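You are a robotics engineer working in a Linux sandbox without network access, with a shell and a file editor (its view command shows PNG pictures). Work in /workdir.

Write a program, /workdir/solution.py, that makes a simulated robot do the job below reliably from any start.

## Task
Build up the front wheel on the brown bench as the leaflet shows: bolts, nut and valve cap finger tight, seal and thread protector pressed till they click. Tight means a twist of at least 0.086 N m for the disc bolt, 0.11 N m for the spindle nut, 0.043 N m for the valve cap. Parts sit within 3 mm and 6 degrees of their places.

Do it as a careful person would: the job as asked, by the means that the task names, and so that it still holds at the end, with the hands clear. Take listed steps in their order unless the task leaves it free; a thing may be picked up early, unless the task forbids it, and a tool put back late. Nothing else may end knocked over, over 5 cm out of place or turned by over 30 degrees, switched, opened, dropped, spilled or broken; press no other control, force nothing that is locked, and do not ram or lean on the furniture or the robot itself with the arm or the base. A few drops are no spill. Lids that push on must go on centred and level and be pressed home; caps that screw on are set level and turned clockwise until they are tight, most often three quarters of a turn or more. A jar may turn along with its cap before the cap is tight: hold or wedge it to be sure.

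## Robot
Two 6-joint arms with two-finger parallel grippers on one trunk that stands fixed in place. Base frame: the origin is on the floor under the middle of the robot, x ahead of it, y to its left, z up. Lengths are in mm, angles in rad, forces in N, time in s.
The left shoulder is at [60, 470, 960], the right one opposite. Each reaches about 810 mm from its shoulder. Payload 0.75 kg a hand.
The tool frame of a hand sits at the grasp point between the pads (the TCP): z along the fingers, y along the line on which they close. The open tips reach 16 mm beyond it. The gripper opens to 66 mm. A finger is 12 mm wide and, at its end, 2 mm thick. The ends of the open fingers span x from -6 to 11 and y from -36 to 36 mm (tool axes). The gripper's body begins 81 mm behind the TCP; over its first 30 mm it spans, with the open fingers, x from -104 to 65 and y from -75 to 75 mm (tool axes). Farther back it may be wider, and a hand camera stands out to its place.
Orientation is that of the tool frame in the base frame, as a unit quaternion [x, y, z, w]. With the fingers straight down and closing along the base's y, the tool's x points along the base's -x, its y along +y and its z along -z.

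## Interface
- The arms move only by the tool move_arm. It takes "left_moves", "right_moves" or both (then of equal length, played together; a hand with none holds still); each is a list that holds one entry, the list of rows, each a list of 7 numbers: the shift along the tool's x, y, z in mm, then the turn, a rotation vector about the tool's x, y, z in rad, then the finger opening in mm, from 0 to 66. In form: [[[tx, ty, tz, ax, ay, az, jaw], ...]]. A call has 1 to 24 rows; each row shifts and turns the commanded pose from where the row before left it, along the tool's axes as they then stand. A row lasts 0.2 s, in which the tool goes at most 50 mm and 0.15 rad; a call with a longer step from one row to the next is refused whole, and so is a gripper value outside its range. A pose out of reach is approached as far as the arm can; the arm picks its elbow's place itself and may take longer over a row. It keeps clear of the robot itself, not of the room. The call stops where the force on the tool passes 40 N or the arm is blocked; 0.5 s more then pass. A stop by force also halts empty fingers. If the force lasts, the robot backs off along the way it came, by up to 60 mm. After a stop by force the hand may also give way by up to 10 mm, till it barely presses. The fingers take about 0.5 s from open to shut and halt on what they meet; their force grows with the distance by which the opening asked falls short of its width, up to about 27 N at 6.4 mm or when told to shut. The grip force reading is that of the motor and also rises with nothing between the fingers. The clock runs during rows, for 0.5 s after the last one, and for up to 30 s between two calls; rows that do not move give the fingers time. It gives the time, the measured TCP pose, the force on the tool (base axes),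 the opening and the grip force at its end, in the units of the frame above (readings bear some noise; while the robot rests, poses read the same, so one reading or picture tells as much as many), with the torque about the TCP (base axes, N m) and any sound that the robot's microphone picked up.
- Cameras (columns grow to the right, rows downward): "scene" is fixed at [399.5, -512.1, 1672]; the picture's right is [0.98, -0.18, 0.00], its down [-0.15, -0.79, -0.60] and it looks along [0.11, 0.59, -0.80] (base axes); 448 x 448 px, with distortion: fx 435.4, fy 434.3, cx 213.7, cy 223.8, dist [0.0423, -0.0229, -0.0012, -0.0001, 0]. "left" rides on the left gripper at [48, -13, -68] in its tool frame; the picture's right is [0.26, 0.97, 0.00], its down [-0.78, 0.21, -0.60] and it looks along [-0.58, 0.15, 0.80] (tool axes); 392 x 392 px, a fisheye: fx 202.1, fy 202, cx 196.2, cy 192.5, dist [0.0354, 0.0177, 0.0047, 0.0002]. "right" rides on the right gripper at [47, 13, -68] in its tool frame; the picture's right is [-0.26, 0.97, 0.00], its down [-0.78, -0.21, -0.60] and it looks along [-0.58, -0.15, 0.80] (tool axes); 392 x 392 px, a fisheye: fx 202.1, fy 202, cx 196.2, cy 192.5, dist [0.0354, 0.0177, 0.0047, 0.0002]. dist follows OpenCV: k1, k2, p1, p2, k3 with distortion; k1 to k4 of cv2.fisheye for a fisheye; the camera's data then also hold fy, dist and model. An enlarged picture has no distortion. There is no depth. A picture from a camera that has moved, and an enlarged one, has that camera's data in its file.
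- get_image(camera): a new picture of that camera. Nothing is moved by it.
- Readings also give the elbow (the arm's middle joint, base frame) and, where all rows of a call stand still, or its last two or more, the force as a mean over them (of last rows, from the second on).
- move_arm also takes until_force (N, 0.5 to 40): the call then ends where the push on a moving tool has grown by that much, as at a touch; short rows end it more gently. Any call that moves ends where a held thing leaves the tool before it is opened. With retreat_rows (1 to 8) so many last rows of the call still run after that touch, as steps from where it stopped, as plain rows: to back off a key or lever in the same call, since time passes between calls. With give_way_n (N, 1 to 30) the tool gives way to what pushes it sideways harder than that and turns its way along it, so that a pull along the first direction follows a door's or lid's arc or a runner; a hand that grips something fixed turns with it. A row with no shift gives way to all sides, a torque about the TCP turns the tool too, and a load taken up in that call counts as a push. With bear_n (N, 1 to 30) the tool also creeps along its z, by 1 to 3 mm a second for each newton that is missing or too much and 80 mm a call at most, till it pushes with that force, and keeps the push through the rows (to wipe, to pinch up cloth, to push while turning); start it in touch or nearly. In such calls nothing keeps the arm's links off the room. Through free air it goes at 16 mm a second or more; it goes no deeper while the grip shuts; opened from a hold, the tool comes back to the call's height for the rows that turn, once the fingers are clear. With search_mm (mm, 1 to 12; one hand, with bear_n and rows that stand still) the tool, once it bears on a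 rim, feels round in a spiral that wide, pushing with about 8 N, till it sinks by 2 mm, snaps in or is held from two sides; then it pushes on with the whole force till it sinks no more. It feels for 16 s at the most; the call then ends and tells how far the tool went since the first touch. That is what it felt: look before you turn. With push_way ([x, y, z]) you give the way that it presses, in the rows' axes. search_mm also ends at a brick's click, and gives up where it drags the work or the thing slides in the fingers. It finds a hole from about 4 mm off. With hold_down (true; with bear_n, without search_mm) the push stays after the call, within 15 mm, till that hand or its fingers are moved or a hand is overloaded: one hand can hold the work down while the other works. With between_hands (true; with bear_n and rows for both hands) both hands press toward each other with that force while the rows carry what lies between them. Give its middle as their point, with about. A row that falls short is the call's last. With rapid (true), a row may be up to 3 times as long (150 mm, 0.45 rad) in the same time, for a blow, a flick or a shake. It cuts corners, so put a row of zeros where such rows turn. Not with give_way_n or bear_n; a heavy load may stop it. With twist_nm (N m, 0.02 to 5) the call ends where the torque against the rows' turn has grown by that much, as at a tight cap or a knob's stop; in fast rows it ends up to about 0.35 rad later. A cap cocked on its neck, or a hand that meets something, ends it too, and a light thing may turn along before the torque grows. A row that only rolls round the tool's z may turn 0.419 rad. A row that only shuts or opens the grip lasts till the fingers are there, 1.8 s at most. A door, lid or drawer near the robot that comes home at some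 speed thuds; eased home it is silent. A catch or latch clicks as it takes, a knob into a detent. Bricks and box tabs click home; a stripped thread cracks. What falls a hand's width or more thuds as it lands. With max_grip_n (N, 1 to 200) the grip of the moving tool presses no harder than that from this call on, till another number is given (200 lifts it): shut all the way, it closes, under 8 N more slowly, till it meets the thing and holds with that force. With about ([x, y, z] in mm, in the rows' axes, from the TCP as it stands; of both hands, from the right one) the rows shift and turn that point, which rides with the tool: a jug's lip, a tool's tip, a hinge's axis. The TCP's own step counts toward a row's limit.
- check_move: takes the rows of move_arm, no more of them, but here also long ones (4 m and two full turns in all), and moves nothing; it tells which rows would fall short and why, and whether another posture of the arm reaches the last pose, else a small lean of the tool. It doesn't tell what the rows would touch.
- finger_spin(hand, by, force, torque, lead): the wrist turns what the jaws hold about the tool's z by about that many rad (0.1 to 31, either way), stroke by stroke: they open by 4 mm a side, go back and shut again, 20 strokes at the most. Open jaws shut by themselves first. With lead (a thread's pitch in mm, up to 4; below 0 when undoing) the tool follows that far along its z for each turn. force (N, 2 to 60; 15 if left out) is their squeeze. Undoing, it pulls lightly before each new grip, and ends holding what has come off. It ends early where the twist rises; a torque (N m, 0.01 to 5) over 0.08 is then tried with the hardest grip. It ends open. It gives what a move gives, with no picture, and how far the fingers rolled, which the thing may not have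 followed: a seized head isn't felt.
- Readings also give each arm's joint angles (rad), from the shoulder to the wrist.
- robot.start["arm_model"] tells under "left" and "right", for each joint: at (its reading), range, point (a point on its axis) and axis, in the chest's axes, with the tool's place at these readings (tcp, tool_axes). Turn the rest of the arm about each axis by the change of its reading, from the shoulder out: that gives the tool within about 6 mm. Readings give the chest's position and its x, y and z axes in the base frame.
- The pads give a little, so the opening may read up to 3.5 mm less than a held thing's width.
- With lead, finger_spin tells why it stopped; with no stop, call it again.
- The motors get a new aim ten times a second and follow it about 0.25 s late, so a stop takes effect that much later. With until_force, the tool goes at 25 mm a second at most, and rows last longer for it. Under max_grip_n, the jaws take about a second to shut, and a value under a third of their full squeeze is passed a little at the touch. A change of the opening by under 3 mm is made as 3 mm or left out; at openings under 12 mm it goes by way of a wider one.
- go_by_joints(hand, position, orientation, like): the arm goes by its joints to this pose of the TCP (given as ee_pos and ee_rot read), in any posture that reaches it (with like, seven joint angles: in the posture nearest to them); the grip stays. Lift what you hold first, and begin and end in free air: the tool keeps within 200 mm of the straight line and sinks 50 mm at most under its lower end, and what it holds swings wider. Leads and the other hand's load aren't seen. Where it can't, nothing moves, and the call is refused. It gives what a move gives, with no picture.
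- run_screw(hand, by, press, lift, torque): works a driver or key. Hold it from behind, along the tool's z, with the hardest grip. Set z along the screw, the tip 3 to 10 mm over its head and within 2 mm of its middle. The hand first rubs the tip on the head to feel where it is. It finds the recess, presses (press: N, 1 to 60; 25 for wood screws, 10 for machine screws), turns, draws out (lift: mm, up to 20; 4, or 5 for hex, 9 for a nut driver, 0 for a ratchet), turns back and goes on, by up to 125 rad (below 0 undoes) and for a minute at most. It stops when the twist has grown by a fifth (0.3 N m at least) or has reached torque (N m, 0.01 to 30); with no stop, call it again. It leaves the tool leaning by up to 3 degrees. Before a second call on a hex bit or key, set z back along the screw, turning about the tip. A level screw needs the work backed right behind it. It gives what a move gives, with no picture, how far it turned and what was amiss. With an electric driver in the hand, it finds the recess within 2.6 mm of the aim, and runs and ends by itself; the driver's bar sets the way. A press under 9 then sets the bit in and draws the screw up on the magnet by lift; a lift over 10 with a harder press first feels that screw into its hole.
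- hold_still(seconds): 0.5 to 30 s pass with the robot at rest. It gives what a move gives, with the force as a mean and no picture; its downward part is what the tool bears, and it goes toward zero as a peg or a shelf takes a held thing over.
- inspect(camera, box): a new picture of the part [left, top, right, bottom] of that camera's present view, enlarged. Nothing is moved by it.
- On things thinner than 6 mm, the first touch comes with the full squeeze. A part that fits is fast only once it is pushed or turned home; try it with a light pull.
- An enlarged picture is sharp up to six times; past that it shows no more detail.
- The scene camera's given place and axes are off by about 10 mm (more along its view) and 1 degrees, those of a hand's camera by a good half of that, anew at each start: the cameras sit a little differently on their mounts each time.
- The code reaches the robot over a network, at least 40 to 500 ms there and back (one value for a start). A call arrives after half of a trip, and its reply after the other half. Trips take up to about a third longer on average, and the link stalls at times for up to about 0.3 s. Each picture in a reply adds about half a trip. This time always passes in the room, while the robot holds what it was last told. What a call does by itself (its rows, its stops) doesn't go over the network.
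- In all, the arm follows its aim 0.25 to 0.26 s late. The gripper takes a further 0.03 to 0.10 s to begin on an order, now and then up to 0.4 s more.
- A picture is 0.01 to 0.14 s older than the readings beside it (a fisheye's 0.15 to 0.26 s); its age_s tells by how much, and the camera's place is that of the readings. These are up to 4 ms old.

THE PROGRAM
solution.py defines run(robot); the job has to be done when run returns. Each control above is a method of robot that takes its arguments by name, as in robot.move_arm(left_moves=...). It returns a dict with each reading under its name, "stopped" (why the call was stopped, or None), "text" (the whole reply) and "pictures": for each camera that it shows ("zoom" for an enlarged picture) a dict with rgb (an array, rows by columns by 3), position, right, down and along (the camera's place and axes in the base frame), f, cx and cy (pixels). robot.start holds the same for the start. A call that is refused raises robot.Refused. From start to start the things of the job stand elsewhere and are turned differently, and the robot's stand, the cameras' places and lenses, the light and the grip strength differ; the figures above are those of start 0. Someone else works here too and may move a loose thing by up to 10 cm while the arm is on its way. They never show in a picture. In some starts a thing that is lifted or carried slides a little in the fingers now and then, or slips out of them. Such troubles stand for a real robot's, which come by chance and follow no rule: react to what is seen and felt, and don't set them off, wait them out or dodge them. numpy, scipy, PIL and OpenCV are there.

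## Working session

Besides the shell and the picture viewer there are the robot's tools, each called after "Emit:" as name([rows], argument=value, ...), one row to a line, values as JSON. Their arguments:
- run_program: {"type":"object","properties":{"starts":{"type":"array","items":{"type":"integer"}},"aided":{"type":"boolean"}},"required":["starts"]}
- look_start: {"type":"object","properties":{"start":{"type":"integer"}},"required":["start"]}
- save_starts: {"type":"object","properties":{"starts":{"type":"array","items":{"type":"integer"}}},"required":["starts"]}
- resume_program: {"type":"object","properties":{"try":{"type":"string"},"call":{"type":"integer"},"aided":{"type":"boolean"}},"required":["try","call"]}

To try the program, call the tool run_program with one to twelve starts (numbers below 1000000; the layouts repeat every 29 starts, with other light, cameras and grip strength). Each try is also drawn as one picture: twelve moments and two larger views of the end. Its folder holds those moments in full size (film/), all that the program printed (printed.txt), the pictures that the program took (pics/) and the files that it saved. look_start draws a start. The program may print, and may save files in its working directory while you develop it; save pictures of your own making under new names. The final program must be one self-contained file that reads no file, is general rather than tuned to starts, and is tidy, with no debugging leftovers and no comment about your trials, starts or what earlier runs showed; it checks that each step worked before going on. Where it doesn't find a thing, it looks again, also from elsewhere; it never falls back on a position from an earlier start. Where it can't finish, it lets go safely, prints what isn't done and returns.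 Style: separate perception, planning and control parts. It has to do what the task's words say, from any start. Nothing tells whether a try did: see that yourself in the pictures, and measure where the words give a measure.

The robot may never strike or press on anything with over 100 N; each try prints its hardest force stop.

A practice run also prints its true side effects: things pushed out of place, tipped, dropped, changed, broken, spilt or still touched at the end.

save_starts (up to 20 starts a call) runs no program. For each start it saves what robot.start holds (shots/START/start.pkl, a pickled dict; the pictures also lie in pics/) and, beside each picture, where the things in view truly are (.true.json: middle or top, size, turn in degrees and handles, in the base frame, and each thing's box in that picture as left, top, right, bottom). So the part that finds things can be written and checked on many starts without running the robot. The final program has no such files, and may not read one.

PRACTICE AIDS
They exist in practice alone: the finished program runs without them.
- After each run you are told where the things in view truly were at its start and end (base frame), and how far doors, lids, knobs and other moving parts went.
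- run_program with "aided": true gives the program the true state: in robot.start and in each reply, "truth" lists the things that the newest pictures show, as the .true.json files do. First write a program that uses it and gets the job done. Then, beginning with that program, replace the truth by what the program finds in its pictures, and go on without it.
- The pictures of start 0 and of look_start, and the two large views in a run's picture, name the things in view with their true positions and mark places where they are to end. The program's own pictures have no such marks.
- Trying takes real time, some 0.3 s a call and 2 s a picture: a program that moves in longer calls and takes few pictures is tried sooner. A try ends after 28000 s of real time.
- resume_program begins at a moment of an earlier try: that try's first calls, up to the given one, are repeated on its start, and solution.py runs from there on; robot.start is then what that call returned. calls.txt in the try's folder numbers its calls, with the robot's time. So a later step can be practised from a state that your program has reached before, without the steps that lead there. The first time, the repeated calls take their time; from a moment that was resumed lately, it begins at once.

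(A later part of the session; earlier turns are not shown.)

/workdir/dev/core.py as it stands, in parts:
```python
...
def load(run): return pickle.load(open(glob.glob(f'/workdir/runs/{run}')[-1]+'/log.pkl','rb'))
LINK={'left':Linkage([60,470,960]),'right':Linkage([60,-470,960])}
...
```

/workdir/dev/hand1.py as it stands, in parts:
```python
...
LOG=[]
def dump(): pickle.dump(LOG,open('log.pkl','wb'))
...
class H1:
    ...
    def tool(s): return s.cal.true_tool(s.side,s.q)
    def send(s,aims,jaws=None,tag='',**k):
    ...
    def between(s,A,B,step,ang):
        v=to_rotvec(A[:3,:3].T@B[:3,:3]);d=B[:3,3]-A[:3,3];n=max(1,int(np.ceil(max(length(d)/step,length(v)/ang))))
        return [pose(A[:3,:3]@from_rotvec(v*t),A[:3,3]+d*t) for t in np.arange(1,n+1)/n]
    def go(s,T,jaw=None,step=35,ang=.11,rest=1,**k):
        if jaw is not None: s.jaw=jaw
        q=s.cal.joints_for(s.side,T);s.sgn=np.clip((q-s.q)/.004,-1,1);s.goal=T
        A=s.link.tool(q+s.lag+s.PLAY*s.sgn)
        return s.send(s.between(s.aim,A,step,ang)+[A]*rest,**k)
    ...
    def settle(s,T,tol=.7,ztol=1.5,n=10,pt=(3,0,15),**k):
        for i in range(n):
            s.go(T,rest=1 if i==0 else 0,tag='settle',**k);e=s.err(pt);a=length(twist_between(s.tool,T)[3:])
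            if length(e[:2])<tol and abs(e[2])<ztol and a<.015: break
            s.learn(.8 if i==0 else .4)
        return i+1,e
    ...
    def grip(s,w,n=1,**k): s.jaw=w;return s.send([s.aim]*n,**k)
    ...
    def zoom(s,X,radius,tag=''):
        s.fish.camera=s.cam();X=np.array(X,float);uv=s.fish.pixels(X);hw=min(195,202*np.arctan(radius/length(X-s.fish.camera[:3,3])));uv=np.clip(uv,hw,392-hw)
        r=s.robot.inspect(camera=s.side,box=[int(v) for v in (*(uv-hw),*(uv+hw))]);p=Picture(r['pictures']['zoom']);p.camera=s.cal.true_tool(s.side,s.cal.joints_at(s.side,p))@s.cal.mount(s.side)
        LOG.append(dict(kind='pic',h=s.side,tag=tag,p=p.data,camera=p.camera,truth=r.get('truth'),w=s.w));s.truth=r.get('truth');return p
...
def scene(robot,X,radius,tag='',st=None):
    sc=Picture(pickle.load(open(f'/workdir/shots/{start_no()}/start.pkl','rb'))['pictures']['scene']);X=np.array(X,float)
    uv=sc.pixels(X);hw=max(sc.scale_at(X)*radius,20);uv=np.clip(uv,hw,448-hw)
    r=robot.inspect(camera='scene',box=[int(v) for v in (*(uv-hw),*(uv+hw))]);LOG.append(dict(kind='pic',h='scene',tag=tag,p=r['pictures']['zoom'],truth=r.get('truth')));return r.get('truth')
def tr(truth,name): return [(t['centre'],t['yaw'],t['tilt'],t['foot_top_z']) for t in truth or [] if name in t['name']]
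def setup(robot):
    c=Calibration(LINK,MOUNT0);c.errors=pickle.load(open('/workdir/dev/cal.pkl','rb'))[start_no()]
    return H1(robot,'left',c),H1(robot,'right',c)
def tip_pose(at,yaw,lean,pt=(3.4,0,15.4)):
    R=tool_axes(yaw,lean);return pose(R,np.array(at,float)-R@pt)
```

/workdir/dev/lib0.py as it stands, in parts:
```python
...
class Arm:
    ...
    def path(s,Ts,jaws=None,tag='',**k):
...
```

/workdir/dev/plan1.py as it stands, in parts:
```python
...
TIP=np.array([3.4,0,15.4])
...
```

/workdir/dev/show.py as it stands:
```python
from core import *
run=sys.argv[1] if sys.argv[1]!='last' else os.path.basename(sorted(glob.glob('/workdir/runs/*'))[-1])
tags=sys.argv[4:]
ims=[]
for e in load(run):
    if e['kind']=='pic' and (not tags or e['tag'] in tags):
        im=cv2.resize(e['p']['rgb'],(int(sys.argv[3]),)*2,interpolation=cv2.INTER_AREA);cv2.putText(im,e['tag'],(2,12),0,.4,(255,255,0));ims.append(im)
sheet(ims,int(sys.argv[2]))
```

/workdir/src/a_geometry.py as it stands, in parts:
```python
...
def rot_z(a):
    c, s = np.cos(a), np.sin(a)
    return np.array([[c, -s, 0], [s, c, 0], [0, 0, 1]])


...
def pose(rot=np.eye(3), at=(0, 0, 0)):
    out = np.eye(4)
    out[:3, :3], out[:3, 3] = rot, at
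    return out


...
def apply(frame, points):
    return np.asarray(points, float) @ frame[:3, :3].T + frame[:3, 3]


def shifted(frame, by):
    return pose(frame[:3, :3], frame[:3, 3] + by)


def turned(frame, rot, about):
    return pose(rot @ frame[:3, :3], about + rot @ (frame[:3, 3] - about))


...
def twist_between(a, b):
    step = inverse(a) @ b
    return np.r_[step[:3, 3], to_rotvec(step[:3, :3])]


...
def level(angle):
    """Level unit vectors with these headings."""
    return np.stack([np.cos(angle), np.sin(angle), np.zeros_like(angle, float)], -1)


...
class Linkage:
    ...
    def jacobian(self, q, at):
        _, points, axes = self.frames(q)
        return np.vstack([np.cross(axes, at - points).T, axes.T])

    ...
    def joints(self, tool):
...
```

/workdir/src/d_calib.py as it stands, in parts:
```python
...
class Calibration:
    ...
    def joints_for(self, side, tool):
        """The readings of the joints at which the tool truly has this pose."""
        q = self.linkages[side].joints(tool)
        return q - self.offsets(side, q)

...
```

```bash
cd /workdir/dev && cat > st1.py <<'E'
from core import *
side='left';lk=LINK[side];prev=None;i=0
for e in load('008_start8'):
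    if e['kind']!='move' or e['h']!=side: continue
    r=e['r'];M=pose(Rotation.from_quat(r[side+'_ee_rot']).as_matrix(),r[side+'_ee_pos']);q=lk.joints(M);i+=1
    F=np.array(r.get(side+'_mean force',r[side+'_wrist_force']));J=lk.jacobian(q,M[:3,3]);J[:3]/=1000
    qc=lk.joints(e['cmd'])
    if prev is not None and (i<62): print(i,e['tag'][:3],'dcmd',((qc-prev[0])*1e3).round().astype(int),'dq',((q-prev[1])*1e3).round().astype(int),'c-q',((qc-q)*1e3).round().astype(int),'F',F.round(1),'M',r[side+'_wrist_torque'])
    prev=qc,q
E
python3 st1.py | sed -n '5,48p' | tr -s ' '
```

```text
6 dcmd [ 5 60 292 -6 -348 10] dq [ 5 68 259 -11 -332 15] c-q [ 2 4 21 2 -14 -2] F [-0.9 -1.6 3.8] M [0.29, 0.01, -0.03]
7 dcmd [ -3 -82 -292 6 348 -10] dq [ 2 -55 -261 6 332 -9] c-q [ -3 -23 -10 2 1 -4] F [ 1.4 -4.2 -5.5] M [-0.22, -0.03, 0.03]
8 dcmd [ 2 -2 8 -4 -10 11] dq [ 1 1 -4 -3 2 6] c-q [ -2 -25 2 0 -10 1] F [ 1. -2.9 -5.5] M [0.12, -0.04, 0.03]
9 dcmd [ 0 100 302 2 -373 -7] dq [ -4 77 275 4 -363 -10] c-q [ 1 -1 29 -2 -21 4] F [ 0.4 -1.2 4.2] M [0.25, 0.06, 0.0]
10 set dcmd [ 2 5 9 -3 -23 8] dq [ 0 8 6 -5 -20 13] c-q [ 4 -4 33 1 -24 0] F [ 1.3 -1.1 4.7] M [0.25, 0.04, -0.04]
11 set dcmd [ 2 -19 21 6 -16 -14] dq [ 0 0 32 10 -22 -16] c-q [ 6 -23 22 -4 -17 2] F [ 5.7 -15.3 -1.7] M [0.19, 0.17, -0.04]
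12 set dcmd [ 1 -3 -14 -8 8 14] dq [ 2 0 1 -7 -1 13] c-q [ 5 -26 7 -5 -8 3] F [ 2.2 -6.3 -6.6] M [-0.1, -0.16, 0.01]
13 set dcmd [-1 -3 -2 2 3 -8] dq [-1 -1 -3 2 7 -7] c-q [ 5 -28 8 -5 -12 2] F [ 1.2 -3.5 -6.3] M [-0.17, -0.13, -0.03]
14 set dcmd [ 1 -2 1 -2 -8 10] dq [ 1 -2 -1 -1 -14 2] c-q [ 5 -27 10 -6 -6 10] F [ 9. -22. -4.9] M [0.18, 0.11, 0.03]
15 set dcmd [ 0 51 24 1 -44 -1] dq [ 3 14 30 -3 -50 6] c-q [ 2 10 3 -2 0 2] F [ 2.2 -1.9 4.8] M [0.2, 0.13, 0.02]
16 set dcmd [ -3 9 -27 4 22 -10] dq [ 0 14 -22 2 28 0] c-q [-1 5 -2 1 -6 -7] F [-5.7 17.5 2.2] M [-0.23, -0.04, 0.01]
17 set dcmd [ -1 -18 12 -1 -12 -1] dq [ -3 -1 3 5 -9 -17] c-q [ 1 -13 8 -5 -9 8] F [ 5. -13.2 -1.4] M [0.21, 0.11, 0.01]
18 set dcmd [ 2 1 -4 -5 2 14] dq [ 0 0 1 -6 -6 14] c-q [ 4 -12 3 -4 -1 9] F [ 4.8 -13.3 -1.7] M [0.26, 0.03, 0.0]
19 set dcmd [ 0 -2 -2 5 7 -5] dq [ 3 0 2 -4 2 8] c-q [ 1 -14 0 6 4 -4] F [ 4.7 -14.2 -4.3] M [-0.23, -0.16, 0.01]
20 set dcmd [-3 -1 -4 4 0 -8] dq [-1 0 -1 3 5 -3] c-q [ -2 -14 -3 7 -1 -9] F [ 0.1 0.1 -3.5] M [-0.24, 0.0, 0.03]
21 set dcmd [ 0 0 1 0 -6 -2] dq [ 0 0 2 6 -3 -10] c-q [ -2 -14 -3 1 -3 0] F [ 3.4 -7.2 -2.9] M [0.16, 0.14, 0.02]
22 set dcmd [-1 1 -3 -5 4 12] dq [-1 2 -4 0 5 3] c-q [ -2 -15 -3 -5 -4 9] F [-0.2 1.6 -3.4] M [-0.11, -0.11, -0.01]
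23 set dcmd [ 0 -6 6 -2 -6 -1] dq [ 1 -1 0 -9 -3 8] c-q [ -2 -20 4 3 -7 0] F [ 4.6 -14. -4. ] M [0.27, 0.0, 0.0]
24 set dcmd [ -1 2 1 8 3 -10] dq [ 0 0 6 4 -8 -1] c-q [ -2 -18 -1 6 4 -9] F [ 8.3 -19.6 -3.9] M [0.23, 0.15, -0.01]
25 dcmd [0 0 0 0 0 0] dq [-1 0 0 3 4 -4] c-q [ -2 -19 -1 3 -1 -6] F [ 3. -6.9 -1.4] M [-0.31, -0.07, 0.04]
26 dcmd [0 0 0 0 0 0] dq [0 0 0 0 0 0] c-q [ -2 -19 -1 3 -1 -6] F [ 0.3 -1. -0.1] M [-0.29, -0.08, 0.01]
27 dcmd [ 0 -68 -49 -4 109 2] dq [ -1 -51 -53 0 115 -6] c-q [ -1 -35 4 -2 -8 2] F [ 0.8 -3.5 -8.3] M [-0.27, -0.02, 0.01]
28 dcmd [ 0 -47 -361 0 409 6] dq [ -3 -82 -338 1 397 0] c-q [ 3 0 -20 -3 4 8] F [-2.9 10.8 -6. ] M [-0.15, -0.14, 0.04]
29 dcmd [ 771 -260 457 5 -189 -5] dq [ 780 -268 452 -11 -185 9] c-q [ -6 8 -15 13 0 -6] F [-14.2 7.2 -3.7] M [-0.1, -0.09, 0.02]
30 dcmd [ -5 22 -12 3 8 -8] dq [-5 21 -9 -2 3 -4] c-q [ -6 9 -18 18 5 -10] F [-14.1 7.2 -4.1] M [-0.12, -0.16, 0.01]
31 set dcmd [ 1 3 48 0 -48 1] dq [ 0 8 36 -3 -44 2] c-q [ -5 4 -6 21 2 -11] F [-8.6 4.1 -0.9] M [-0.02, -0.27, 0.05]
32 set dcmd [ -2 3 -21 12 13 -5] dq [ -1 3 -13 10 12 -1] c-q [ -6 5 -14 23 3 -15] F [-15.4 7.9 -3.6] M [-0.2, -0.2, -0.01]
33 set dcmd [ 0 -6 9 2 -10 -2] dq [ 0 -2 3 6 -12 -11] c-q [-6 1 -8 19 6 -6] F [ 5.8 -2.2 2.9] M [0.02, 0.24, -0.03]
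34 set dcmd [-1 6 -4 -4 11 13] dq [ 0 4 -4 -5 14 14] c-q [-6 3 -8 20 2 -7] F [-13.9 5.6 -3.5] M [-0.02, -0.24, 0.02]
35 set dcmd [ 0 -11 8 5 -11 -13] dq [ 0 0 -1 3 0 -9] c-q [ -6 -9 0 22 -9 -11] F [-5.2 2.3 -1.7] M [0.0, 0.18, -0.01]
36 set dcmd [ 0 -2 2 -2 -3 8] dq [ -1 0 2 1 -12 7] c-q [ -6 -11 0 19 0 -11] F [10.3 -4.7 2.2] M [0.16, 0.2, 0.01]
37 set dcmd [ 1 -2 -2 -1 10 -9] dq [ 0 -1 2 1 8 -10] c-q [ -5 -12 -4 16 1 -10] F [ 0.7 0.4 -2.2] M [-0.2, -0.2, -0.01]
38 set dcmd [ 0 2 -4 -2 -10 12] dq [ 0 0 -6 0 0 8] c-q [ -5 -10 -1 14 -9 -6] F [-1. 0.8 -1.8] M [0.16, 0.17, -0.01]
39 set dcmd [ 0 -1 9 -1 -2 -10] dq [ 0 1 -1 0 -4 -8] c-q [ -5 -12 9 13 -6 -8] F [ 4.6 -2.6 2.6] M [0.17, 0.12, -0.08]
40 set dcmd [ 0 -3 3 -1 4 11] dq [ 0 -2 4 -1 -2 7] c-q [ -5 -14 8 14 0 -4] F [ 8.2 -3.3 1.4] M [-0.02, -0.22, 0.04]
41 set dcmd [ 0 6 -1 0 2 -8] dq [ 0 0 8 0 0 -1] c-q [ -5 -8 -1 14 2 -11] F [ 9.4 -4. 2.6] M [0.07, 0.25, -0.01]
42 set dcmd [ 0 -1 -12 -1 1 0] dq [ 0 -1 2 -7 0 1] c-q [ -5 -8 -15 19 3 -12] F [-6.7 2.5 -5.2] M [0.09, 0.01, -0.03]
43 set dcmd [ 0 4 -3 6 0 -3] dq [ 0 1 -7 13 4 -13] c-q [ -5 -5 -11 13 -1 -2] F [-8.9 3.9 -5.7] M [-0.19, -0.17, 0.0]
44 set dcmd [ 0 -3 6 -9 -5 12] dq [ -1 0 0 -11 -4 14] c-q [-4 -8 -5 15 -2 -4] F [ 6.6 -2.4 1.3] M [0.18, 0.16, 0.02]
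45 set dcmd [ 1 0 1 8 4 -11] dq [ 0 1 -2 6 4 -7] c-q [-4 -9 -2 17 -1 -8] F [ 0.2 0. -2.8] M [-0.19, -0.19, 0.01]
46 dcmd [ 0 8 26 -5 -28 9] dq [ -1 -1 17 0 -22 6] c-q [-3 0 6 12 -8 -5] F [ 1.8 -0.8 3.1] M [0.19, 0.17, 0.0]
47 dcmd [ 0 74 163 0 -231 -10] dq [ -1 66 168 -2 -236 -3] c-q [ -2 8 1 14 -3 -12] F [ 1.5 -1.4 4.7] M [0.16, 0.22, -0.06]
48 dcmd [0 0 0 0 0 0] dq [ 2 1 -2 -7 6 5] c-q [ -5 6 3 21 -9 -17] F [-1.5 0.6 -0.2] M [-0.14, -0.22, -0.01]
49 dcmd [ -1 -85 -145 4 204 1] dq [ -2 -55 -129 5 192 -9] c-q [ -4 -23 -13 20 3 -8] F [ 1.9 -1.3 -7.3] M [-0.16, -0.27, 0.0]
```

```bash
cd /workdir/dev && cat >> hand1.py <<'E'

GIVE=np.array([23,3.8,4.4,12.8,27,96])*1e-3
PUSH=np.array([8.2,0,16.3])
def press(s,T,force,pt=PUSH,torque=(0,0,0),play=True):
    q=s.cal.joints_for(s.side,T);J=s.link.jacobian(q,apply(s.link.tool(q),pt));J[:3]/=1000;d=GIVE*(J.T@np.r_[force,torque])
    return s.link.tool(q+s.lag+d+play*s.PLAY*np.clip(d/.01,-1,1))
H1.press=press
def lean_on(s,T,force,pt=PUSH,step=5,rest=1,**k):
    A=s.press(T,force,pt);s.goal=T;return s.send(s.between(s.aim,A,step,.05)+[A]*rest,**k)
H1.lean_on=lean_on
E
cat > ../solution.py <<'E'
import sys; sys.path.insert(0,'/workdir/dev')
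from plan1 import *
def run(robot):
    L,R=setup(robot)
    at=lambda z,d=np.zeros(3):tip_pose(np.array([555,230,z])+d,-.45,15*DEG,PUSH)
    L.go(at(915),jaw=24);print(L.settle(at(899),n=6))
    def rep(tag): print(tag,apply(L.tool,PUSH),L.F,tr(scene(robot,[555,230,885],35,tag),'bearing'))
    for f in (4,8,12,18,25,32):
        for k in range(2): L.lean_on(at(apply(L.tool,PUSH)[2]),-f*UP)
        rep(str(f))
    for k in range(4):
        T=at(apply(L.tool,PUSH)[2]);L.send([L.press(T,-20*UP+3*level(a)) for a in np.arange(18)*np.pi/4]+[L.press(T,-20*UP)]);rep('wig')
    L.go(at(935),step=10);L.grip(66);L.zoom([555,230,870],45,'after');print(tr(L.truth,'bearing'))
    dump()
E
```

```text
(no output)
```

Emit:
resume_program(try="009_start8", call=158, aided=true)

```text
start 8: the program ran to its end; ended at 247 s after 32 calls; force stops 0; side effects: none; picture: runs/011_start8/film.png
truly, at the start (base frame, mm): long distance tube middle [300.0, -269.0, 770.0], turned 74.0 degrees; ball bearing middle [439.0, -153.0, 746.0], turned 160.0 degrees; brake disc middle [373.0, 676.0, 758.0], turned -84.0 degrees; short collar middle [355.0, -80.0, 751.0], turned 10.0 degrees; spindle washer middle [302.0, -63.0, 755.0], turned -100.0 degrees; dust seal middle [308.0, -161.0, 744.0], turned -71.0 degrees; disc bolt middle [287.0, -224.0, 758.0], turned -89.0 degrees; disc bolt middle [327.0, -224.0, 758.0], turned -89.0 degrees; disc bolt middle [367.0, -223.0, 758.0], turned -89.0 degrees; disc bolt middle [407.0, -222.0, 758.0], turned -89.0 degrees; spindle nut middle [360.0, -39.0, 745.0], turned -104.0 degrees; thread protector middle [256.0, 509.0, 748.0], turned -107.0 degrees; valve cap middle [245.0, 95.0, 748.0], turned -94.0 degrees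; washer peg middle [302.0, -63.0, 749.0], turned -100.0 degrees; bench wheel middle [555.0, 230.0, 826.0], turned -90.0 degrees; bolt block middle [347.0, -223.0, 750.0], turned -89.0 degrees
truly, at the end (base frame, mm): long distance tube middle [555.0, 230.0, 820.0], turned 140.0 degrees; ball bearing middle [555.0, 230.0, 883.0], turned -79.0 degrees; brake disc middle [373.0, 676.0, 758.0], turned -84.0 degrees; short collar middle [355.0, -80.0, 751.0], turned 10.0 degrees; spindle washer middle [302.0, -63.0, 755.0], turned -100.0 degrees; dust seal middle [308.0, -161.0, 744.0], turned -71.0 degrees; disc bolt middle [287.0, -224.0, 758.0], turned -89.0 degrees; disc bolt middle [327.0, -224.0, 758.0], turned -89.0 degrees; disc bolt middle [367.0, -223.0, 758.0], turned -89.0 degrees; disc bolt middle [407.0, -222.0, 758.0], turned -89.0 degrees; spindle nut middle [360.0, -39.0, 745.0], turned -104.0 degrees; thread protector middle [256.0, 509.0, 748.0], turned -107.0 degrees; valve cap middle [245.0, 95.0, 748.0], turned -94.0 degrees; bench wheel middle [555.0, 230.0, 826.0], turned -90.0 degrees; red plug middle [426.0, -378.0, 746.0], turned -90.0 degrees; bolt block middle [347.0, -223.0, 750.0], turned -89.0 degrees
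(2, array([-0.35, -0.14, -0.25]))
4 [553.28 231.34 895.11] [ 2.7 -0.7  7. ] [([555.0, 230.0, 890.0], -78.0, 2, [883.0, 896.0])]
8 [552.75 231.47 893.33] [ 3.9 -1.2 13.7] [([555.0, 230.0, 888.0], -78.0, 5, [880.0, 896.0])]
12 [552.85 231.51 891.61] [ 5.4 -3.4 17.5] [([555.0, 230.0, 887.0], -79.0, 5, [878.0, 895.0])]
18 [552.82 231.5  891.32] [ 6.4 -3.3 21.9] [([555.0, 230.0, 886.0], -78.0, 5, [878.0, 895.0])]
25 [552.6  231.67 890.91] [10.9 -5.4 28.5] [([555.0, 230.0, 886.0], -79.0, 5, [878.0, 894.0])]
32 [552.49 231.72 890.63] [-3.9  1.3 28.3] [([555.0, 230.0, 886.0], -78.0, 5, [878.0, 894.0])]
wig [551.13 232.55 889.8 ] [ 5.6 -2.2 25.4] [([555.0, 230.0, 885.0], -79.0, 5, [877.0, 893.0])]
wig [550.85 232.47 888.95] [-8.6  2.8 21.6] [([555.0, 230.0, 884.0], -79.0, 5, [876.0, 893.0])]
wig [551.12 232.42 888.34] [ 6.1 -2.5 28.1] [([555.0, 230.0, 884.0], -79.0, 5, [876.0, 892.0])]
wig [551.12 232.61 887.64] [ 0.3  0.4 26.6] [([555.0, 230.0, 883.0], -79.0, 5, [875.0, 891.0])]
[([555.0, 230.0, 883.0], -79.0, 5, [875.0, 891.0])]
```

```bash
cd /workdir/dev && python3 show.py last 6 230; cat > ../solution.py <<'E'
import sys; sys.path.insert(0,'/workdir/dev')
from plan1 import *
def run(robot):
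    L,R=setup(robot);L.jaw=0
    old=[e for e in load('008_start8') if e['kind']=='move' and e['r']['time_s']<192.5][-1];L.aim=old['cmd'];L.lag=np.array([-4,-8,-1,15,-2,-8])*1e-3
    T0=L.tool
    def rep(tag): print(tag,apply(L.tool,TIP),twist_between(T0,L.tool)[3:]/DEG,L.F,L.M,tr(scene(robot,[555,230,885],35,tag),'bearing'))
    for k in range(12):
        z=-4*k
        L.send([L.press(shifted(T0,(z-i/4)*UP),-1.5*UP+1.5*level(i*np.pi/4),play=True) for i in range(16)]+[L.press(shifted(T0,(z-4)*UP),-1.5*UP)]);rep(str(z-4))
    L.grip(44);rep('open')
    L.go(shifted(T0,30*UP),step=10);L.grip(66);L.zoom([555,230,870],45,'after');print(tr(L.truth,'bearing'))
    dump()
E
```

```text
(no output)
```

View /tmp/m.png

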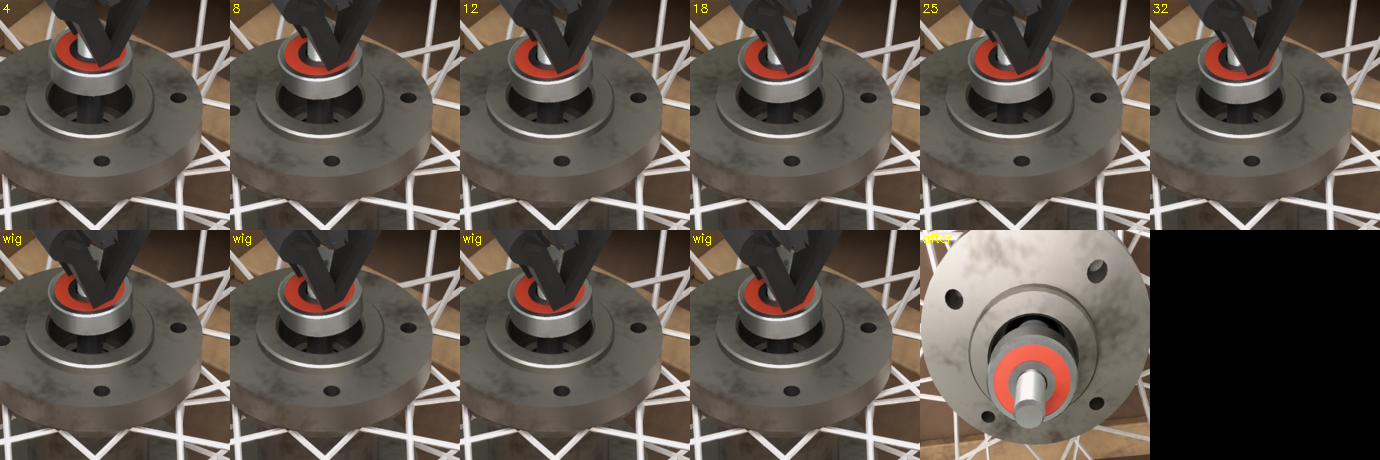

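Emit:
resume_program(try="008_start8", call=150, aided=true)

```text
start 8: the program ran to its end; ended at 253 s after 29 calls; force stops 0; side effects: none; picture: runs/012_start8/film.png
truly, at the start (base frame, mm): long distance tube middle [300.0, -269.0, 770.0], turned 74.0 degrees; ball bearing middle [439.0, -153.0, 746.0], turned 160.0 degrees; brake disc middle [373.0, 676.0, 758.0], turned -84.0 degrees; short collar middle [355.0, -80.0, 751.0], turned 10.0 degrees; spindle washer middle [302.0, -63.0, 755.0], turned -100.0 degrees; dust seal middle [308.0, -161.0, 744.0], turned -71.0 degrees; disc bolt middle [287.0, -224.0, 758.0], turned -89.0 degrees; disc bolt middle [327.0, -224.0, 758.0], turned -89.0 degrees; disc bolt middle [367.0, -223.0, 758.0], turned -89.0 degrees; disc bolt middle [407.0, -222.0, 758.0], turned -89.0 degrees; spindle nut middle [360.0, -39.0, 745.0], turned -104.0 degrees; thread protector middle [256.0, 509.0, 748.0], turned -107.0 degrees; valve cap middle [245.0, 95.0, 748.0], turned -94.0 degrees; washer peg middle [302.0, -63.0, 749.0], turned -100.0 degrees; bench wheel middle [555.0, 230.0, 826.0], turned -90.0 degrees; bolt block middle [347.0, -223.0, 750.0], turned -89.0 degrees
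truly, at the end (base frame, mm): long distance tube middle [555.0, 230.0, 820.0], turned 140.0 degrees; ball bearing middle [555.0, 230.0, 886.0], turned -71.0 degrees; brake disc middle [373.0, 676.0, 758.0], turned -84.0 degrees; short collar middle [355.0, -80.0, 751.0], turned 10.0 degrees; spindle washer middle [302.0, -63.0, 755.0], turned -100.0 degrees; dust seal middle [308.0, -161.0, 744.0], turned -71.0 degrees; disc bolt middle [287.0, -224.0, 758.0], turned -89.0 degrees; disc bolt middle [327.0, -224.0, 758.0], turned -89.0 degrees; disc bolt middle [367.0, -223.0, 758.0], turned -89.0 degrees; disc bolt middle [407.0, -222.0, 758.0], turned -89.0 degrees; spindle nut middle [360.0, -39.0, 745.0], turned -104.0 degrees; thread protector middle [256.0, 509.0, 748.0], turned -107.0 degrees; valve cap middle [245.0, 95.0, 748.0], turned -94.0 degrees; bench wheel middle [555.0, 230.0, 826.0], turned -90.0 degrees; red plug middle [426.0, -378.0, 746.0], turned -90.0 degrees; bolt block middle [347.0, -223.0, 750.0], turned -89.0 degrees
-4 [554.85 229.79 909.97] [ 0.01 -0.    0.02] [-1.   0.6 -0.3] [-0.15 -0.18  0.05] [([555.0, 230.0, 911.0], -73.0, 6, [902.0, 919.0])]
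-8 [554.66 229.99 906.27] [ 0.07 -0.26 -0.18] [ 5.3 -0.9  1.9] [ 0.06  0.3  -0.02] [([555.0, 230.0, 907.0], -73.0, 6, [899.0, 916.0])]
-12 [554.65 229.89 904.67] [ 0.08 -0.25 -0.06] [-3.8  1.   0.3] [-0.02 -0.24 -0.02] [([555.0, 230.0, 906.0], -73.0, 5, [897.0, 914.0])]
-16 [554.77 230.02 901.59] [ 0.04 -0.48 -0.14] [-6.8  3.2  0.9] [ 0.03 -0.21 -0.04] [([555.0, 230.0, 903.0], -73.0, 5, [894.0, 911.0])]
-20 [554.81 229.9  897.29] [ 0.09 -0.36 -0.01] [-6.5  2.2  0.9] [ 0.1  -0.01 -0.04] [([555.0, 230.0, 898.0], -73.0, 5, [890.0, 906.0])]
-24 [554.89 229.87 894.  ] [ 0.08 -0.37 -0.11] [0.5 0.  3.2] [0.02 0.02 0.01] [([555.0, 230.0, 895.0], -72.0, 5, [887.0, 903.0])]
-28 [554.95 229.78 889.61] [ 0.   -0.23 -0.08] [-4.8  3.4  1.1] [ 0.04 -0.08  0.  ] [([555.0, 230.0, 891.0], -72.0, 4, [883.0, 898.0])]
-32 [555.48 229.81 887.63] [-0.05 -0.46 -0.16] [-3.9  1.7  6.7] [ 0.06 -0.21 -0.04] [([555.0, 230.0, 889.0], -72.0, 4, [881.0, 896.0])]
-36 [555.79 230.01 886.51] [ 0.16 -0.73 -0.04] [ 1.8 -0.1  9.5] [ 0.13  0.03 -0.04] [([555.0, 230.0, 888.0], -72.0, 3, [880.0, 895.0])]
-40 [555.93 229.61 885.64] [ 0.01 -0.82 -0.15] [ 0.1 -0.6 12.8] [ 0.12  0.03 -0.01] [([555.0, 230.0, 887.0], -72.0, 2, [880.0, 894.0])]
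-44 [556.6  229.54 884.96] [-0.03 -1.16  0.01] [-1.5  1.1 16.9] [ 0.18  0.4  -0.04] [([555.0, 230.0, 887.0], -71.0, 0, [881.0, 893.0])]
-48 [556.75 229.54 884.37] [ 0.01 -1.52 -0.09] [-11.7   6.   16. ] [ 0.06 -0.19 -0.08] [([555.0, 230.0, 886.0], -71.0, 0, [880.0, 892.0])]
open [556.39 229.11 884.64] [ 0.25 -1.45 -0.13] [ 3.69 -2.14  1.15] [ 0.17  0.18 -0.05] [([555.0, 230.0, 886.0], -71.0, 0, [880.0, 892.0])]
[([555.0, 230.0, 886.0], -71.0, 0, [880.0, 892.0])]
```

```bash
cd /workdir/dev && cat > ../solution.py <<'E'
import sys; sys.path.insert(0,'/workdir/dev')
from plan1 import *
def run(robot):
    L,R=setup(robot);L.jaw=0
    old=[e for e in load('008_start8') if e['kind']=='move' and e['r']['time_s']<192.5][-1];L.aim=old['cmd'];L.lag=np.array([-4,-8,-1,15,-2,-8])*1e-3
    T0=L.tool;C=np.array([555,230,0.])
    def rep(tag): print(tag,apply(L.tool,TIP),L.F[2],L.M[2],tr(scene(robot,[555,230,885],35,tag),'bearing'))
    L.lean_on(shifted(T0,-25*UP),-2*UP,step=2);rep('at')
    for a in range(0,-44,-4):
        z=L.tool[2,3]-T0[2,3]
        if z<-38: break
        L.lean_on(turned(shifted(T0,z*UP),rot_z(a*DEG),C),-5*UP,rest=2);rep(str(a))
    L.lean_on(shifted(L.goal,(871.5-apply(L.goal,TIP)[2])*UP),-1*UP,step=2);rep('down')
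    L.grip(44);rep('open')
    L.go(shifted(T0,30*UP),step=10);L.grip(66);L.zoom([555,230,870],45,'after');print(tr(L.truth,'bearing'))
    dump()
E
```

```text
(no output)
```

Emit:
resume_program(try="008_start8", call=150, aided=true)

```text
start 8: the program ran to its end; ended at 225 s after 31 calls; force stops 0; side effects: none; picture: runs/013_start8/film.png
truly, at the start (base frame, mm): long distance tube middle [300.0, -269.0, 770.0], turned 74.0 degrees; ball bearing middle [439.0, -153.0, 746.0], turned 160.0 degrees; brake disc middle [373.0, 676.0, 758.0], turned -84.0 degrees; short collar middle [355.0, -80.0, 751.0], turned 10.0 degrees; spindle washer middle [302.0, -63.0, 755.0], turned -100.0 degrees; dust seal middle [308.0, -161.0, 744.0], turned -71.0 degrees; disc bolt middle [287.0, -224.0, 758.0], turned -89.0 degrees; disc bolt middle [327.0, -224.0, 758.0], turned -89.0 degrees; disc bolt middle [367.0, -223.0, 758.0], turned -89.0 degrees; disc bolt middle [407.0, -222.0, 758.0], turned -89.0 degrees; spindle nut middle [360.0, -39.0, 745.0], turned -104.0 degrees; thread protector middle [256.0, 509.0, 748.0], turned -107.0 degrees; valve cap middle [245.0, 95.0, 748.0], turned -94.0 degrees; washer peg middle [302.0, -63.0, 749.0], turned -100.0 degrees; bench wheel middle [555.0, 230.0, 826.0], turned -90.0 degrees; bolt block middle [347.0, -223.0, 750.0], turned -89.0 degrees
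truly, at the end (base frame, mm): long distance tube middle [555.0, 230.0, 820.0], turned 140.0 degrees; ball bearing middle [555.0, 230.0, 886.0], turned -112.0 degrees; brake disc middle [373.0, 676.0, 758.0], turned -84.0 degrees; short collar middle [355.0, -80.0, 751.0], turned 10.0 degrees; spindle washer middle [302.0, -63.0, 755.0], turned -100.0 degrees; dust seal middle [308.0, -161.0, 744.0], turned -71.0 degrees; disc bolt middle [287.0, -224.0, 758.0], turned -89.0 degrees; disc bolt middle [327.0, -224.0, 758.0], turned -89.0 degrees; disc bolt middle [367.0, -223.0, 758.0], turned -89.0 degrees; disc bolt middle [407.0, -222.0, 758.0], turned -89.0 degrees; spindle nut middle [360.0, -39.0, 745.0], turned -104.0 degrees; thread protector middle [256.0, 509.0, 748.0], turned -107.0 degrees; valve cap middle [245.0, 95.0, 748.0], turned -94.0 degrees; bench wheel middle [555.0, 230.0, 826.0], turned -90.0 degrees; red plug middle [426.0, -378.0, 746.0], turned -90.0 degrees; bolt block middle [347.0, -223.0, 750.0], turned -89.0 degrees
at [556.04 229.45 892.68] 5.7 0.01 [([555.0, 230.0, 893.0], -78.0, 1, [887.0, 900.0])]
0 [555.79 229.97 891.61] 3.37 -0.06 [([555.0, 230.0, 892.0], -78.0, 1, [886.0, 899.0])]
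-4 [554.52 230.26 888.99] 3.98 -0.05 [([555.0, 230.0, 890.0], -77.0, 0, [884.0, 896.0])]
-8 [554.55 230.34 888.49] 6.93 0.03 [([555.0, 230.0, 889.0], -81.0, 1, [883.0, 896.0])]
-12 [554.67 230.57 888.15] 4.41 0.0 [([555.0, 230.0, 889.0], -85.0, 1, [883.0, 896.0])]
-16 [554.74 230.66 887.87] 4.75 0.05 [([555.0, 230.0, 889.0], -89.0, 1, [882.0, 895.0])]
-20 [554.69 230.61 887.65] 5.07 0.06 [([555.0, 230.0, 888.0], -92.0, 1, [882.0, 895.0])]
-24 [554.58 230.67 887.48] 4.2 0.09 [([555.0, 230.0, 888.0], -96.0, 2, [882.0, 895.0])]
-28 [554.61 230.53 887.06] 5.26 0.07 [([555.0, 230.0, 888.0], -100.0, 2, [881.0, 895.0])]
-32 [554.53 230.51 886.82] 6.22 0.15 [([555.0, 230.0, 888.0], -104.0, 2, [881.0, 894.0])]
-36 [554.26 230.44 886.11] 6.08 0.09 [([555.0, 230.0, 887.0], -108.0, 1, [881.0, 894.0])]
-40 [554.34 230.51 885.75] 5.58 0.09 [([555.0, 230.0, 887.0], -112.0, 2, [880.0, 894.0])]
down [555.63 230.13 884.77] 14.5 -0.04 [([555.0, 230.0, 886.0], -112.0, 1, [879.0, 893.0])]
open [554.12 230.67 884.44] -0.38 0.06 [([555.0, 230.0, 886.0], -112.0, 1, [879.0, 893.0])]
[([555.0, 230.0, 886.0], -112.0, 1, [879.0, 893.0])]
```

```bash
cd /workdir/dev && cat > ../solution.py <<'E'
import sys; sys.path.insert(0,'/workdir/dev')
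from plan1 import *
def run(robot):
    L,R=setup(robot);L.jaw=0
    old=[e for e in load('008_start8') if e['kind']=='move' and e['r']['time_s']<192.5][-1];L.aim=old['cmd'];L.lag=np.array([-4,-8,-1,15,-2,-8])*1e-3
    T0=shifted(L.tool,[-1,.2,0]);C=np.array([555,230,0.])
    def rep(tag): print(tag,apply(L.tool,TIP),L.F[2],L.M[2],tr(scene(robot,[555,230,885],35,tag),'bearing'))
    L.lean_on(shifted(T0,-25*UP),-2*UP,step=2);rep('at')
    now=lambda a:turned(shifted(T0,(L.tool[2,3]-T0[2,3])*UP),rot_z(a*DEG),C)
    for f in (10,15,20,25,30):
        L.lean_on(now(0),-f*UP,pt=TIP);rep(f'f{f}')
    for a in [15,-15]*5:
        if apply(L.tool,TIP)[2]<873: break
        L.lean_on(now(a),-20*UP,pt=TIP);rep(str(a))
    L.lean_on(now(0),-1*UP)
    L.grip(44);rep('open')
    L.go(shifted(T0,30*UP),step=10);L.grip(66);L.zoom([555,230,870],45,'after');print(tr(L.truth,'bearing'))
    dump()
E
```

```text
(no output)
```

Emit:
resume_program(try="008_start8", call=150, aided=true)

```text
start 8: the program ran to its end; ended at 213 s after 18 calls; force stops 1, the hardest at 40 N; side effects: none; picture: runs/014_start8/film.png
truly, at the start (base frame, mm): long distance tube middle [300.0, -269.0, 770.0], turned 74.0 degrees; ball bearing middle [439.0, -153.0, 746.0], turned 160.0 degrees; brake disc middle [373.0, 676.0, 758.0], turned -84.0 degrees; short collar middle [355.0, -80.0, 751.0], turned 10.0 degrees; spindle washer middle [302.0, -63.0, 755.0], turned -100.0 degrees; dust seal middle [308.0, -161.0, 744.0], turned -71.0 degrees; disc bolt middle [287.0, -224.0, 758.0], turned -89.0 degrees; disc bolt middle [327.0, -224.0, 758.0], turned -89.0 degrees; disc bolt middle [367.0, -223.0, 758.0], turned -89.0 degrees; disc bolt middle [407.0,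 -222.0, 758.0], turned -89.0 degrees; spindle nut middle [360.0, -39.0, 745.0], turned -104.0 degrees; thread protector middle [256.0, 509.0, 748.0], turned -107.0 degrees; valve cap middle [245.0, 95.0, 748.0], turned -94.0 degrees; washer peg middle [302.0, -63.0, 749.0], turned -100.0 degrees; bench wheel middle [555.0, 230.0, 826.0], turned -90.0 degrees; bolt block middle [347.0, -223.0, 750.0], turned -89.0 degrees
truly, at the end (base frame, mm): long distance tube middle [555.0, 230.0, 820.0], turned 140.0 degrees; ball bearing middle [555.0, 230.0, 886.0], turned -72.0 degrees; brake disc middle [373.0, 676.0, 758.0], turned -84.0 degrees; short collar middle [355.0, -80.0, 751.0], turned 10.0 degrees; spindle washer middle [302.0, -63.0, 755.0], turned -100.0 degrees; dust seal middle [308.0, -161.0, 744.0], turned -71.0 degrees; disc bolt middle [287.0, -224.0, 758.0], turned -89.0 degrees; disc bolt middle [327.0, -224.0, 758.0], turned -89.0 degrees; disc bolt middle [367.0, -223.0, 758.0], turned -89.0 degrees; disc bolt middle [407.0, -222.0, 758.0], turned -89.0 degrees; spindle nut middle [360.0, -39.0, 745.0], turned -104.0 degrees; thread protector middle [256.0, 509.0, 748.0], turned -107.0 degrees; valve cap middle [245.0, 95.0, 748.0], turned -94.0 degrees; bench wheel middle [555.0, 230.0, 826.0], turned -90.0 degrees; red plug middle [426.0, -378.0, 746.0], turned -90.0 degrees; bolt block middle [347.0, -223.0, 750.0], turned -89.0 degrees
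at [556.06 229.49 895.7 ] 6.5 0.01 [([555.0, 230.0, 896.0], -78.0, 1, [890.0, 903.0])]
f10 [553.94 230.72 890.68] 5.6 0.01 [([555.0, 230.0, 892.0], -71.0, 1, [885.0, 898.0])]
f15 [553.39 230.66 887.89] 14.5 -0.01 [([555.0, 230.0, 889.0], -71.0, 1, [883.0, 896.0])]
f20 [552.86 231.3  885.5 ] 21.1 -0.01 [([555.0, 230.0, 888.0], -71.0, 2, [881.0, 896.0])]
f25 [547.63 233.6  874.06] 17.8 -0.03 [([555.0, 230.0, 886.0], -70.0, 5, [878.0, 895.0])]
  >>  205.5 ['stopped in row 5 (left hand): the force on the tool passed its limit at 40 N (the readings are from after the stop); the commanded pose is now the measured one']
f30 [545.35 234.55 871.63] -0.7 -0.01 [([555.0, 230.0, 886.0], -72.0, 5, [878.0, 894.0])]
open [554.68 231.4  872.63] 5.39 -0.01 [([555.0, 230.0, 886.0], -72.0, 5, [878.0, 895.0])]
[([555.0, 230.0, 886.0], -72.0, 5, [878.0, 895.0])]
```

```bash
cd /workdir/dev && cat > ../solution.py <<'E'
import sys; sys.path.insert(0,'/workdir/dev')
from plan1 import *
def run(robot):
    L,R=setup(robot);L.jaw=0
    old=[e for e in load('008_start8') if e['kind']=='move' and e['r']['time_s']<192.5][-1];L.aim=old['cmd'];L.lag=np.array([-4,-8,-1,15,-2,-8])*1e-3
    T0=shifted(L.tool,[-.5,.2,0]);C=np.array([555,230,0.])
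    def rep(tag): print(tag,apply(L.tool,TIP),L.F[2],L.M[2],L.w,tr(scene(robot,[555,230,885],35,tag),'bearing')[0][0][2:],tr(LOG[-1]['truth'],'bearing')[0][1:3])
    L.lean_on(shifted(T0,-25*UP),-2*UP,step=2);rep('at')
    now=lambda a:turned(shifted(T0,(L.tool[2,3]-T0[2,3])*UP),rot_z(a*DEG),C)
    for a in [25,-25]*9:
        if apply(L.tool,TIP)[2]<873: break
        L.lean_on(now(a),-10*UP,pt=TIP);rep(str(a))
    L.lean_on(now(0),-1*UP)
    L.grip(44);rep('open')
    L.go(shifted(T0,30*UP),step=10);L.grip(66);L.zoom([555,230,870],45,'after');print(tr(L.truth,'bearing'))
    dump()
E
```

```text
(no output)
```

Emit:
resume_program(try="008_start8", call=150, aided=true)

```text
start 8: the program ran to its end; ended at 237 s after 22 calls; force stops 0; side effects: none; picture: runs/015_start8/film.png
truly, at the start (base frame, mm): long distance tube middle [300.0, -269.0, 770.0], turned 74.0 degrees; ball bearing middle [439.0, -153.0, 746.0], turned 160.0 degrees; brake disc middle [373.0, 676.0, 758.0], turned -84.0 degrees; short collar middle [355.0, -80.0, 751.0], turned 10.0 degrees; spindle washer middle [302.0, -63.0, 755.0], turned -100.0 degrees; dust seal middle [308.0, -161.0, 744.0], turned -71.0 degrees; disc bolt middle [287.0, -224.0, 758.0], turned -89.0 degrees; disc bolt middle [327.0, -224.0, 758.0], turned -89.0 degrees; disc bolt middle [367.0, -223.0, 758.0], turned -89.0 degrees; disc bolt middle [407.0, -222.0, 758.0], turned -89.0 degrees; spindle nut middle [360.0, -39.0, 745.0], turned -104.0 degrees; thread protector middle [256.0, 509.0, 748.0], turned -107.0 degrees; valve cap middle [245.0, 95.0, 748.0], turned -94.0 degrees; washer peg middle [302.0, -63.0, 749.0], turned -100.0 degrees; bench wheel middle [555.0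, 230.0, 826.0], turned -90.0 degrees; bolt block middle [347.0, -223.0, 750.0], turned -89.0 degrees
truly, at the end (base frame, mm): long distance tube middle [555.0, 230.0, 820.0], turned 140.0 degrees; ball bearing middle [555.0, 230.0, 874.0], turned -69.0 degrees; brake disc middle [373.0, 676.0, 758.0], turned -84.0 degrees; short collar middle [355.0, -80.0, 751.0], turned 10.0 degrees; spindle washer middle [302.0, -63.0, 755.0], turned -100.0 degrees; dust seal middle [308.0, -161.0, 744.0], turned -71.0 degrees; disc bolt middle [287.0, -224.0, 758.0], turned -89.0 degrees; disc bolt middle [327.0, -224.0, 758.0], turned -89.0 degrees; disc bolt middle [367.0, -223.0, 758.0], turned -89.0 degrees; disc bolt middle [407.0, -222.0, 758.0], turned -89.0 degrees; spindle nut middle [360.0, -39.0, 745.0], turned -104.0 degrees; thread protector middle [256.0, 509.0, 748.0], turned -107.0 degrees; valve cap middle [245.0, 95.0, 748.0], turned -94.0 degrees; bench wheel middle [555.0, 230.0, 826.0], turned -90.0 degrees; red plug middle [426.0, -378.0, 746.0], turned -90.0 degrees; bolt block middle [347.0, -223.0, 750.0], turned -89.0 degrees
at [556.06 229.49 895.7 ] 6.5 0.01 35.8 [896.0] (-78.0, 1)
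25 [553.98 230.38 890.3 ] 3.5 -0.05 35.0 [891.0] (-47.0, 0)
-25 [553.51 231.35 885.55] 3.9 0.18 35.0 [887.0] (-94.0, 2)
25 [552.88 230.39 882.59] 6.7 -0.17 35.0 [884.0] (-48.0, 3)
-25 [553.32 232.08 879.41] 7.0 0.14 35.0 [881.0] (-94.0, 3)
25 [552.2  230.27 877.03] 7.5 -0.14 35.0 [879.0] (-47.0, 3)
-25 [552.85 232.72 874.01] 8.1 0.13 35.0 [876.0] (-94.0, 3)
25 [551.02 230.31 871.91] 9.8 -0.16 35.0 [874.0] (-48.0, 2)
open [553.33 229.72 871.93] 1.85 0.01 44.0 [874.0] (-69.0, 2)
[([555.0, 230.0, 874.0], -69.0, 2, [867.0, 881.0])]
```

```bash
cd /workdir/dev
tail -2 ../runs/015_start8/calls.txt; cat > ../solution.py <<'E'
import sys; sys.path.insert(0,'/workdir/dev')
from plan1 import *
def run(robot):
    L,R=setup(robot)
    at=lambda z,a=0:tip_pose(np.array([555,230,z]),-.45+a*DEG,15*DEG,PUSH)
    L.go(at(915),jaw=20);print(L.settle(at(885),n=6))
    def rep(tag): print(tag,apply(L.tool,PUSH),L.F[2],L.M[2],L.w,tr(scene(robot,[555,230,875],35,tag),'bearing')[0][0][2:],tr(LOG[-1]['truth'],'bearing')[0][1:3])
    z=lambda:apply(L.tool,PUSH)[2]
    for f in (4,12,20,25,30):
        L.lean_on(at(z()),-f*UP);rep(f'f{f}')
    for a in [25,-25]*6:
        if z()<862: break
        L.lean_on(at(z(),a),-22*UP);rep(str(a))
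    L.lean_on(at(z()),-2*UP)
    L.go(at(935),step=10);L.grip(66);L.zoom([555,230,870],45,'after');print(tr(L.truth,'bearing'))
    dump()
E
```

```text
171 236.6 s move_arm
172 236.8 s inspect
```

Emit:
resume_program(try="015_start8", call=171, aided=true)

```text
start 8: the program ran to its end; ended at 302 s after 45 calls; force stops 8, the hardest at 46 N; side effects: none; picture: runs/016_start8/film.png
truly, at the start (base frame, mm): long distance tube middle [300.0, -269.0, 770.0], turned 74.0 degrees; ball bearing middle [439.0, -153.0, 746.0], turned 160.0 degrees; brake disc middle [373.0, 676.0, 758.0], turned -84.0 degrees; short collar middle [355.0, -80.0, 751.0], turned 10.0 degrees; spindle washer middle [302.0, -63.0, 755.0], turned -100.0 degrees; dust seal middle [308.0, -161.0, 744.0], turned -71.0 degrees; disc bolt middle [287.0, -224.0, 758.0], turned -89.0 degrees; disc bolt middle [327.0, -224.0, 758.0], turned -89.0 degrees; disc bolt middle [367.0, -223.0, 758.0], turned -89.0 degrees; disc bolt middle [407.0, -222.0, 758.0], turned -89.0 degrees; spindle nut middle [360.0, -39.0, 745.0], turned -104.0 degrees; thread protector middle [256.0, 509.0, 748.0], turned -107.0 degrees; valve cap middle [245.0, 95.0, 748.0], turned -94.0 degrees; washer peg middle [302.0, -63.0, 749.0], turned -100.0 degrees; bench wheel middle [555.0, 230.0, 826.0], turned -90.0 degrees; bolt block middle [347.0, -223.0, 750.0], turned -89.0 degrees
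truly, at the end (base frame, mm): long distance tube middle [555.0, 230.0, 820.0], turned 140.0 degrees; ball bearing middle [555.0, 230.0, 872.0], turned -70.0 degrees; brake disc middle [373.0, 676.0, 758.0], turned -84.0 degrees; short collar middle [355.0, -80.0, 751.0], turned 10.0 degrees; spindle washer middle [302.0, -63.0, 755.0], turned -100.0 degrees; dust seal middle [308.0, -161.0, 744.0], turned -71.0 degrees; disc bolt middle [287.0, -224.0, 758.0], turned -89.0 degrees; disc bolt middle [327.0, -224.0, 758.0], turned -89.0 degrees; disc bolt middle [367.0, -223.0, 758.0], turned -89.0 degrees; disc bolt middle [407.0, -222.0, 758.0], turned -89.0 degrees; spindle nut middle [360.0, -39.0, 745.0], turned -104.0 degrees; thread protector middle [256.0, 509.0, 748.0], turned -107.0 degrees; valve cap middle [245.0, 95.0, 748.0], turned -94.0 degrees; bench wheel middle [555.0, 230.0, 826.0], turned -90.0 degrees; red plug middle [426.0, -378.0, 746.0], turned -90.0 degrees; bolt block middle [347.0, -223.0, 750.0], turned -89.0 degrees
02,  1.12]))
f4 [552.26 230.7  880.03] 4.2 0.0 19.9 [874.0] (-69.0, 2)
f12 [551.9  230.99 878.62] 17.3 -0.02 19.6 [874.0] (-69.0, 3)
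f20 [551.63 231.42 877.97] 24.1 0.0 19.6 [873.0] (-70.0, 5)
f25 [551.73 231.43 877.76] 29.9 -0.05 19.6 [873.0] (-70.0, 6)
  >>  253.5 ['stopped in row 3 (left hand): the force on the tool passed its limit at 40 N (the readings are from after the stop); the commanded pose is now the measured one']
f30 [551.64 231.28 877.85] 3.4 -0.02 19.6 [873.0] (-70.0, 6)
25 [547.96 231.93 877.  ] 26.1 -0.02 19.9 [873.0] (-68.0, 5)
  >>  261.3 ['stopped in row 18 (left hand): the force on the tool passed its limit at 44 N (the readings are from after the stop); the commanded pose is now the measured one']
-25 [544.26 235.8  876.57] 10.5 0.05 19.3 [872.0] (-70.0, 6)
  >>  266.1 ['stopped in row 18 (left hand): the force on the tool passed its limit at 40 N (the readings are from after the stop); the commanded pose is now the measured one']
25 [542.66 234.41 877.1 ] 2.8 0.0 19.6 [872.0] (-70.0, 5)
-25 [543.1  236.87 876.39] 31.7 0.5 18.8 [872.0] (-70.0, 6)
  >>  272.6 ['stopped in row 3 (left hand): the force on the tool passed its limit at 45 N (the readings are from after the stop); the commanded pose is now the measured one']
25 [543.73 236.08 876.99] 2.4 0.0 19.6 [872.0] (-70.0, 6)
  >>  275.6 ['stopped in row 10 (left hand): the force on the tool passed its limit at 40 N (the readings are from after the stop); the commanded pose is now the measured one']
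-25 [543.77 236.5  876.96] -1.3 0.04 19.6 [872.0] (-71.0, 6)
  >>  280.4 ['stopped in row 19 (left hand): the force on the tool passed its limit at 40 N (the readings are from after the stop); the commanded pose is now the measured one']
25 [544.28 234.66 877.25] 4.3 0.02 19.6 [872.0] (-70.0, 5)
-25 [544.41 236.49 876.42] 30.0 0.39 19.0 [872.0] (-70.0, 6)
  >>  286.5 ['stopped in row 3 (left hand): the force on the tool passed its limit at 42 N (the readings are from after the stop); the commanded pose is now the measured one']
25 [544.25 235.82 877.03] 3.8 -0.02 19.6 [872.0] (-70.0, 6)
-25 [545.17 236.25 876.51] 33.9 0.16 19.0 [872.0] (-70.0, 6)
  >>  291.1 ['stopped in row 3 (left hand): the force on the tool passed its limit at 46 N (the readings are from after the stop); the commanded pose is now the measured one']
25 [545.41 235.37 877.17] 2.6 0.04 19.6 [872.0] (-70.0, 6)
-25 [545.9  235.78 876.73] 31.9 0.21 19.0 [872.0] (-70.0, 6)
[([555.0, 230.0, 872.0], -70.0, 6, [864.0, 881.0])]
```

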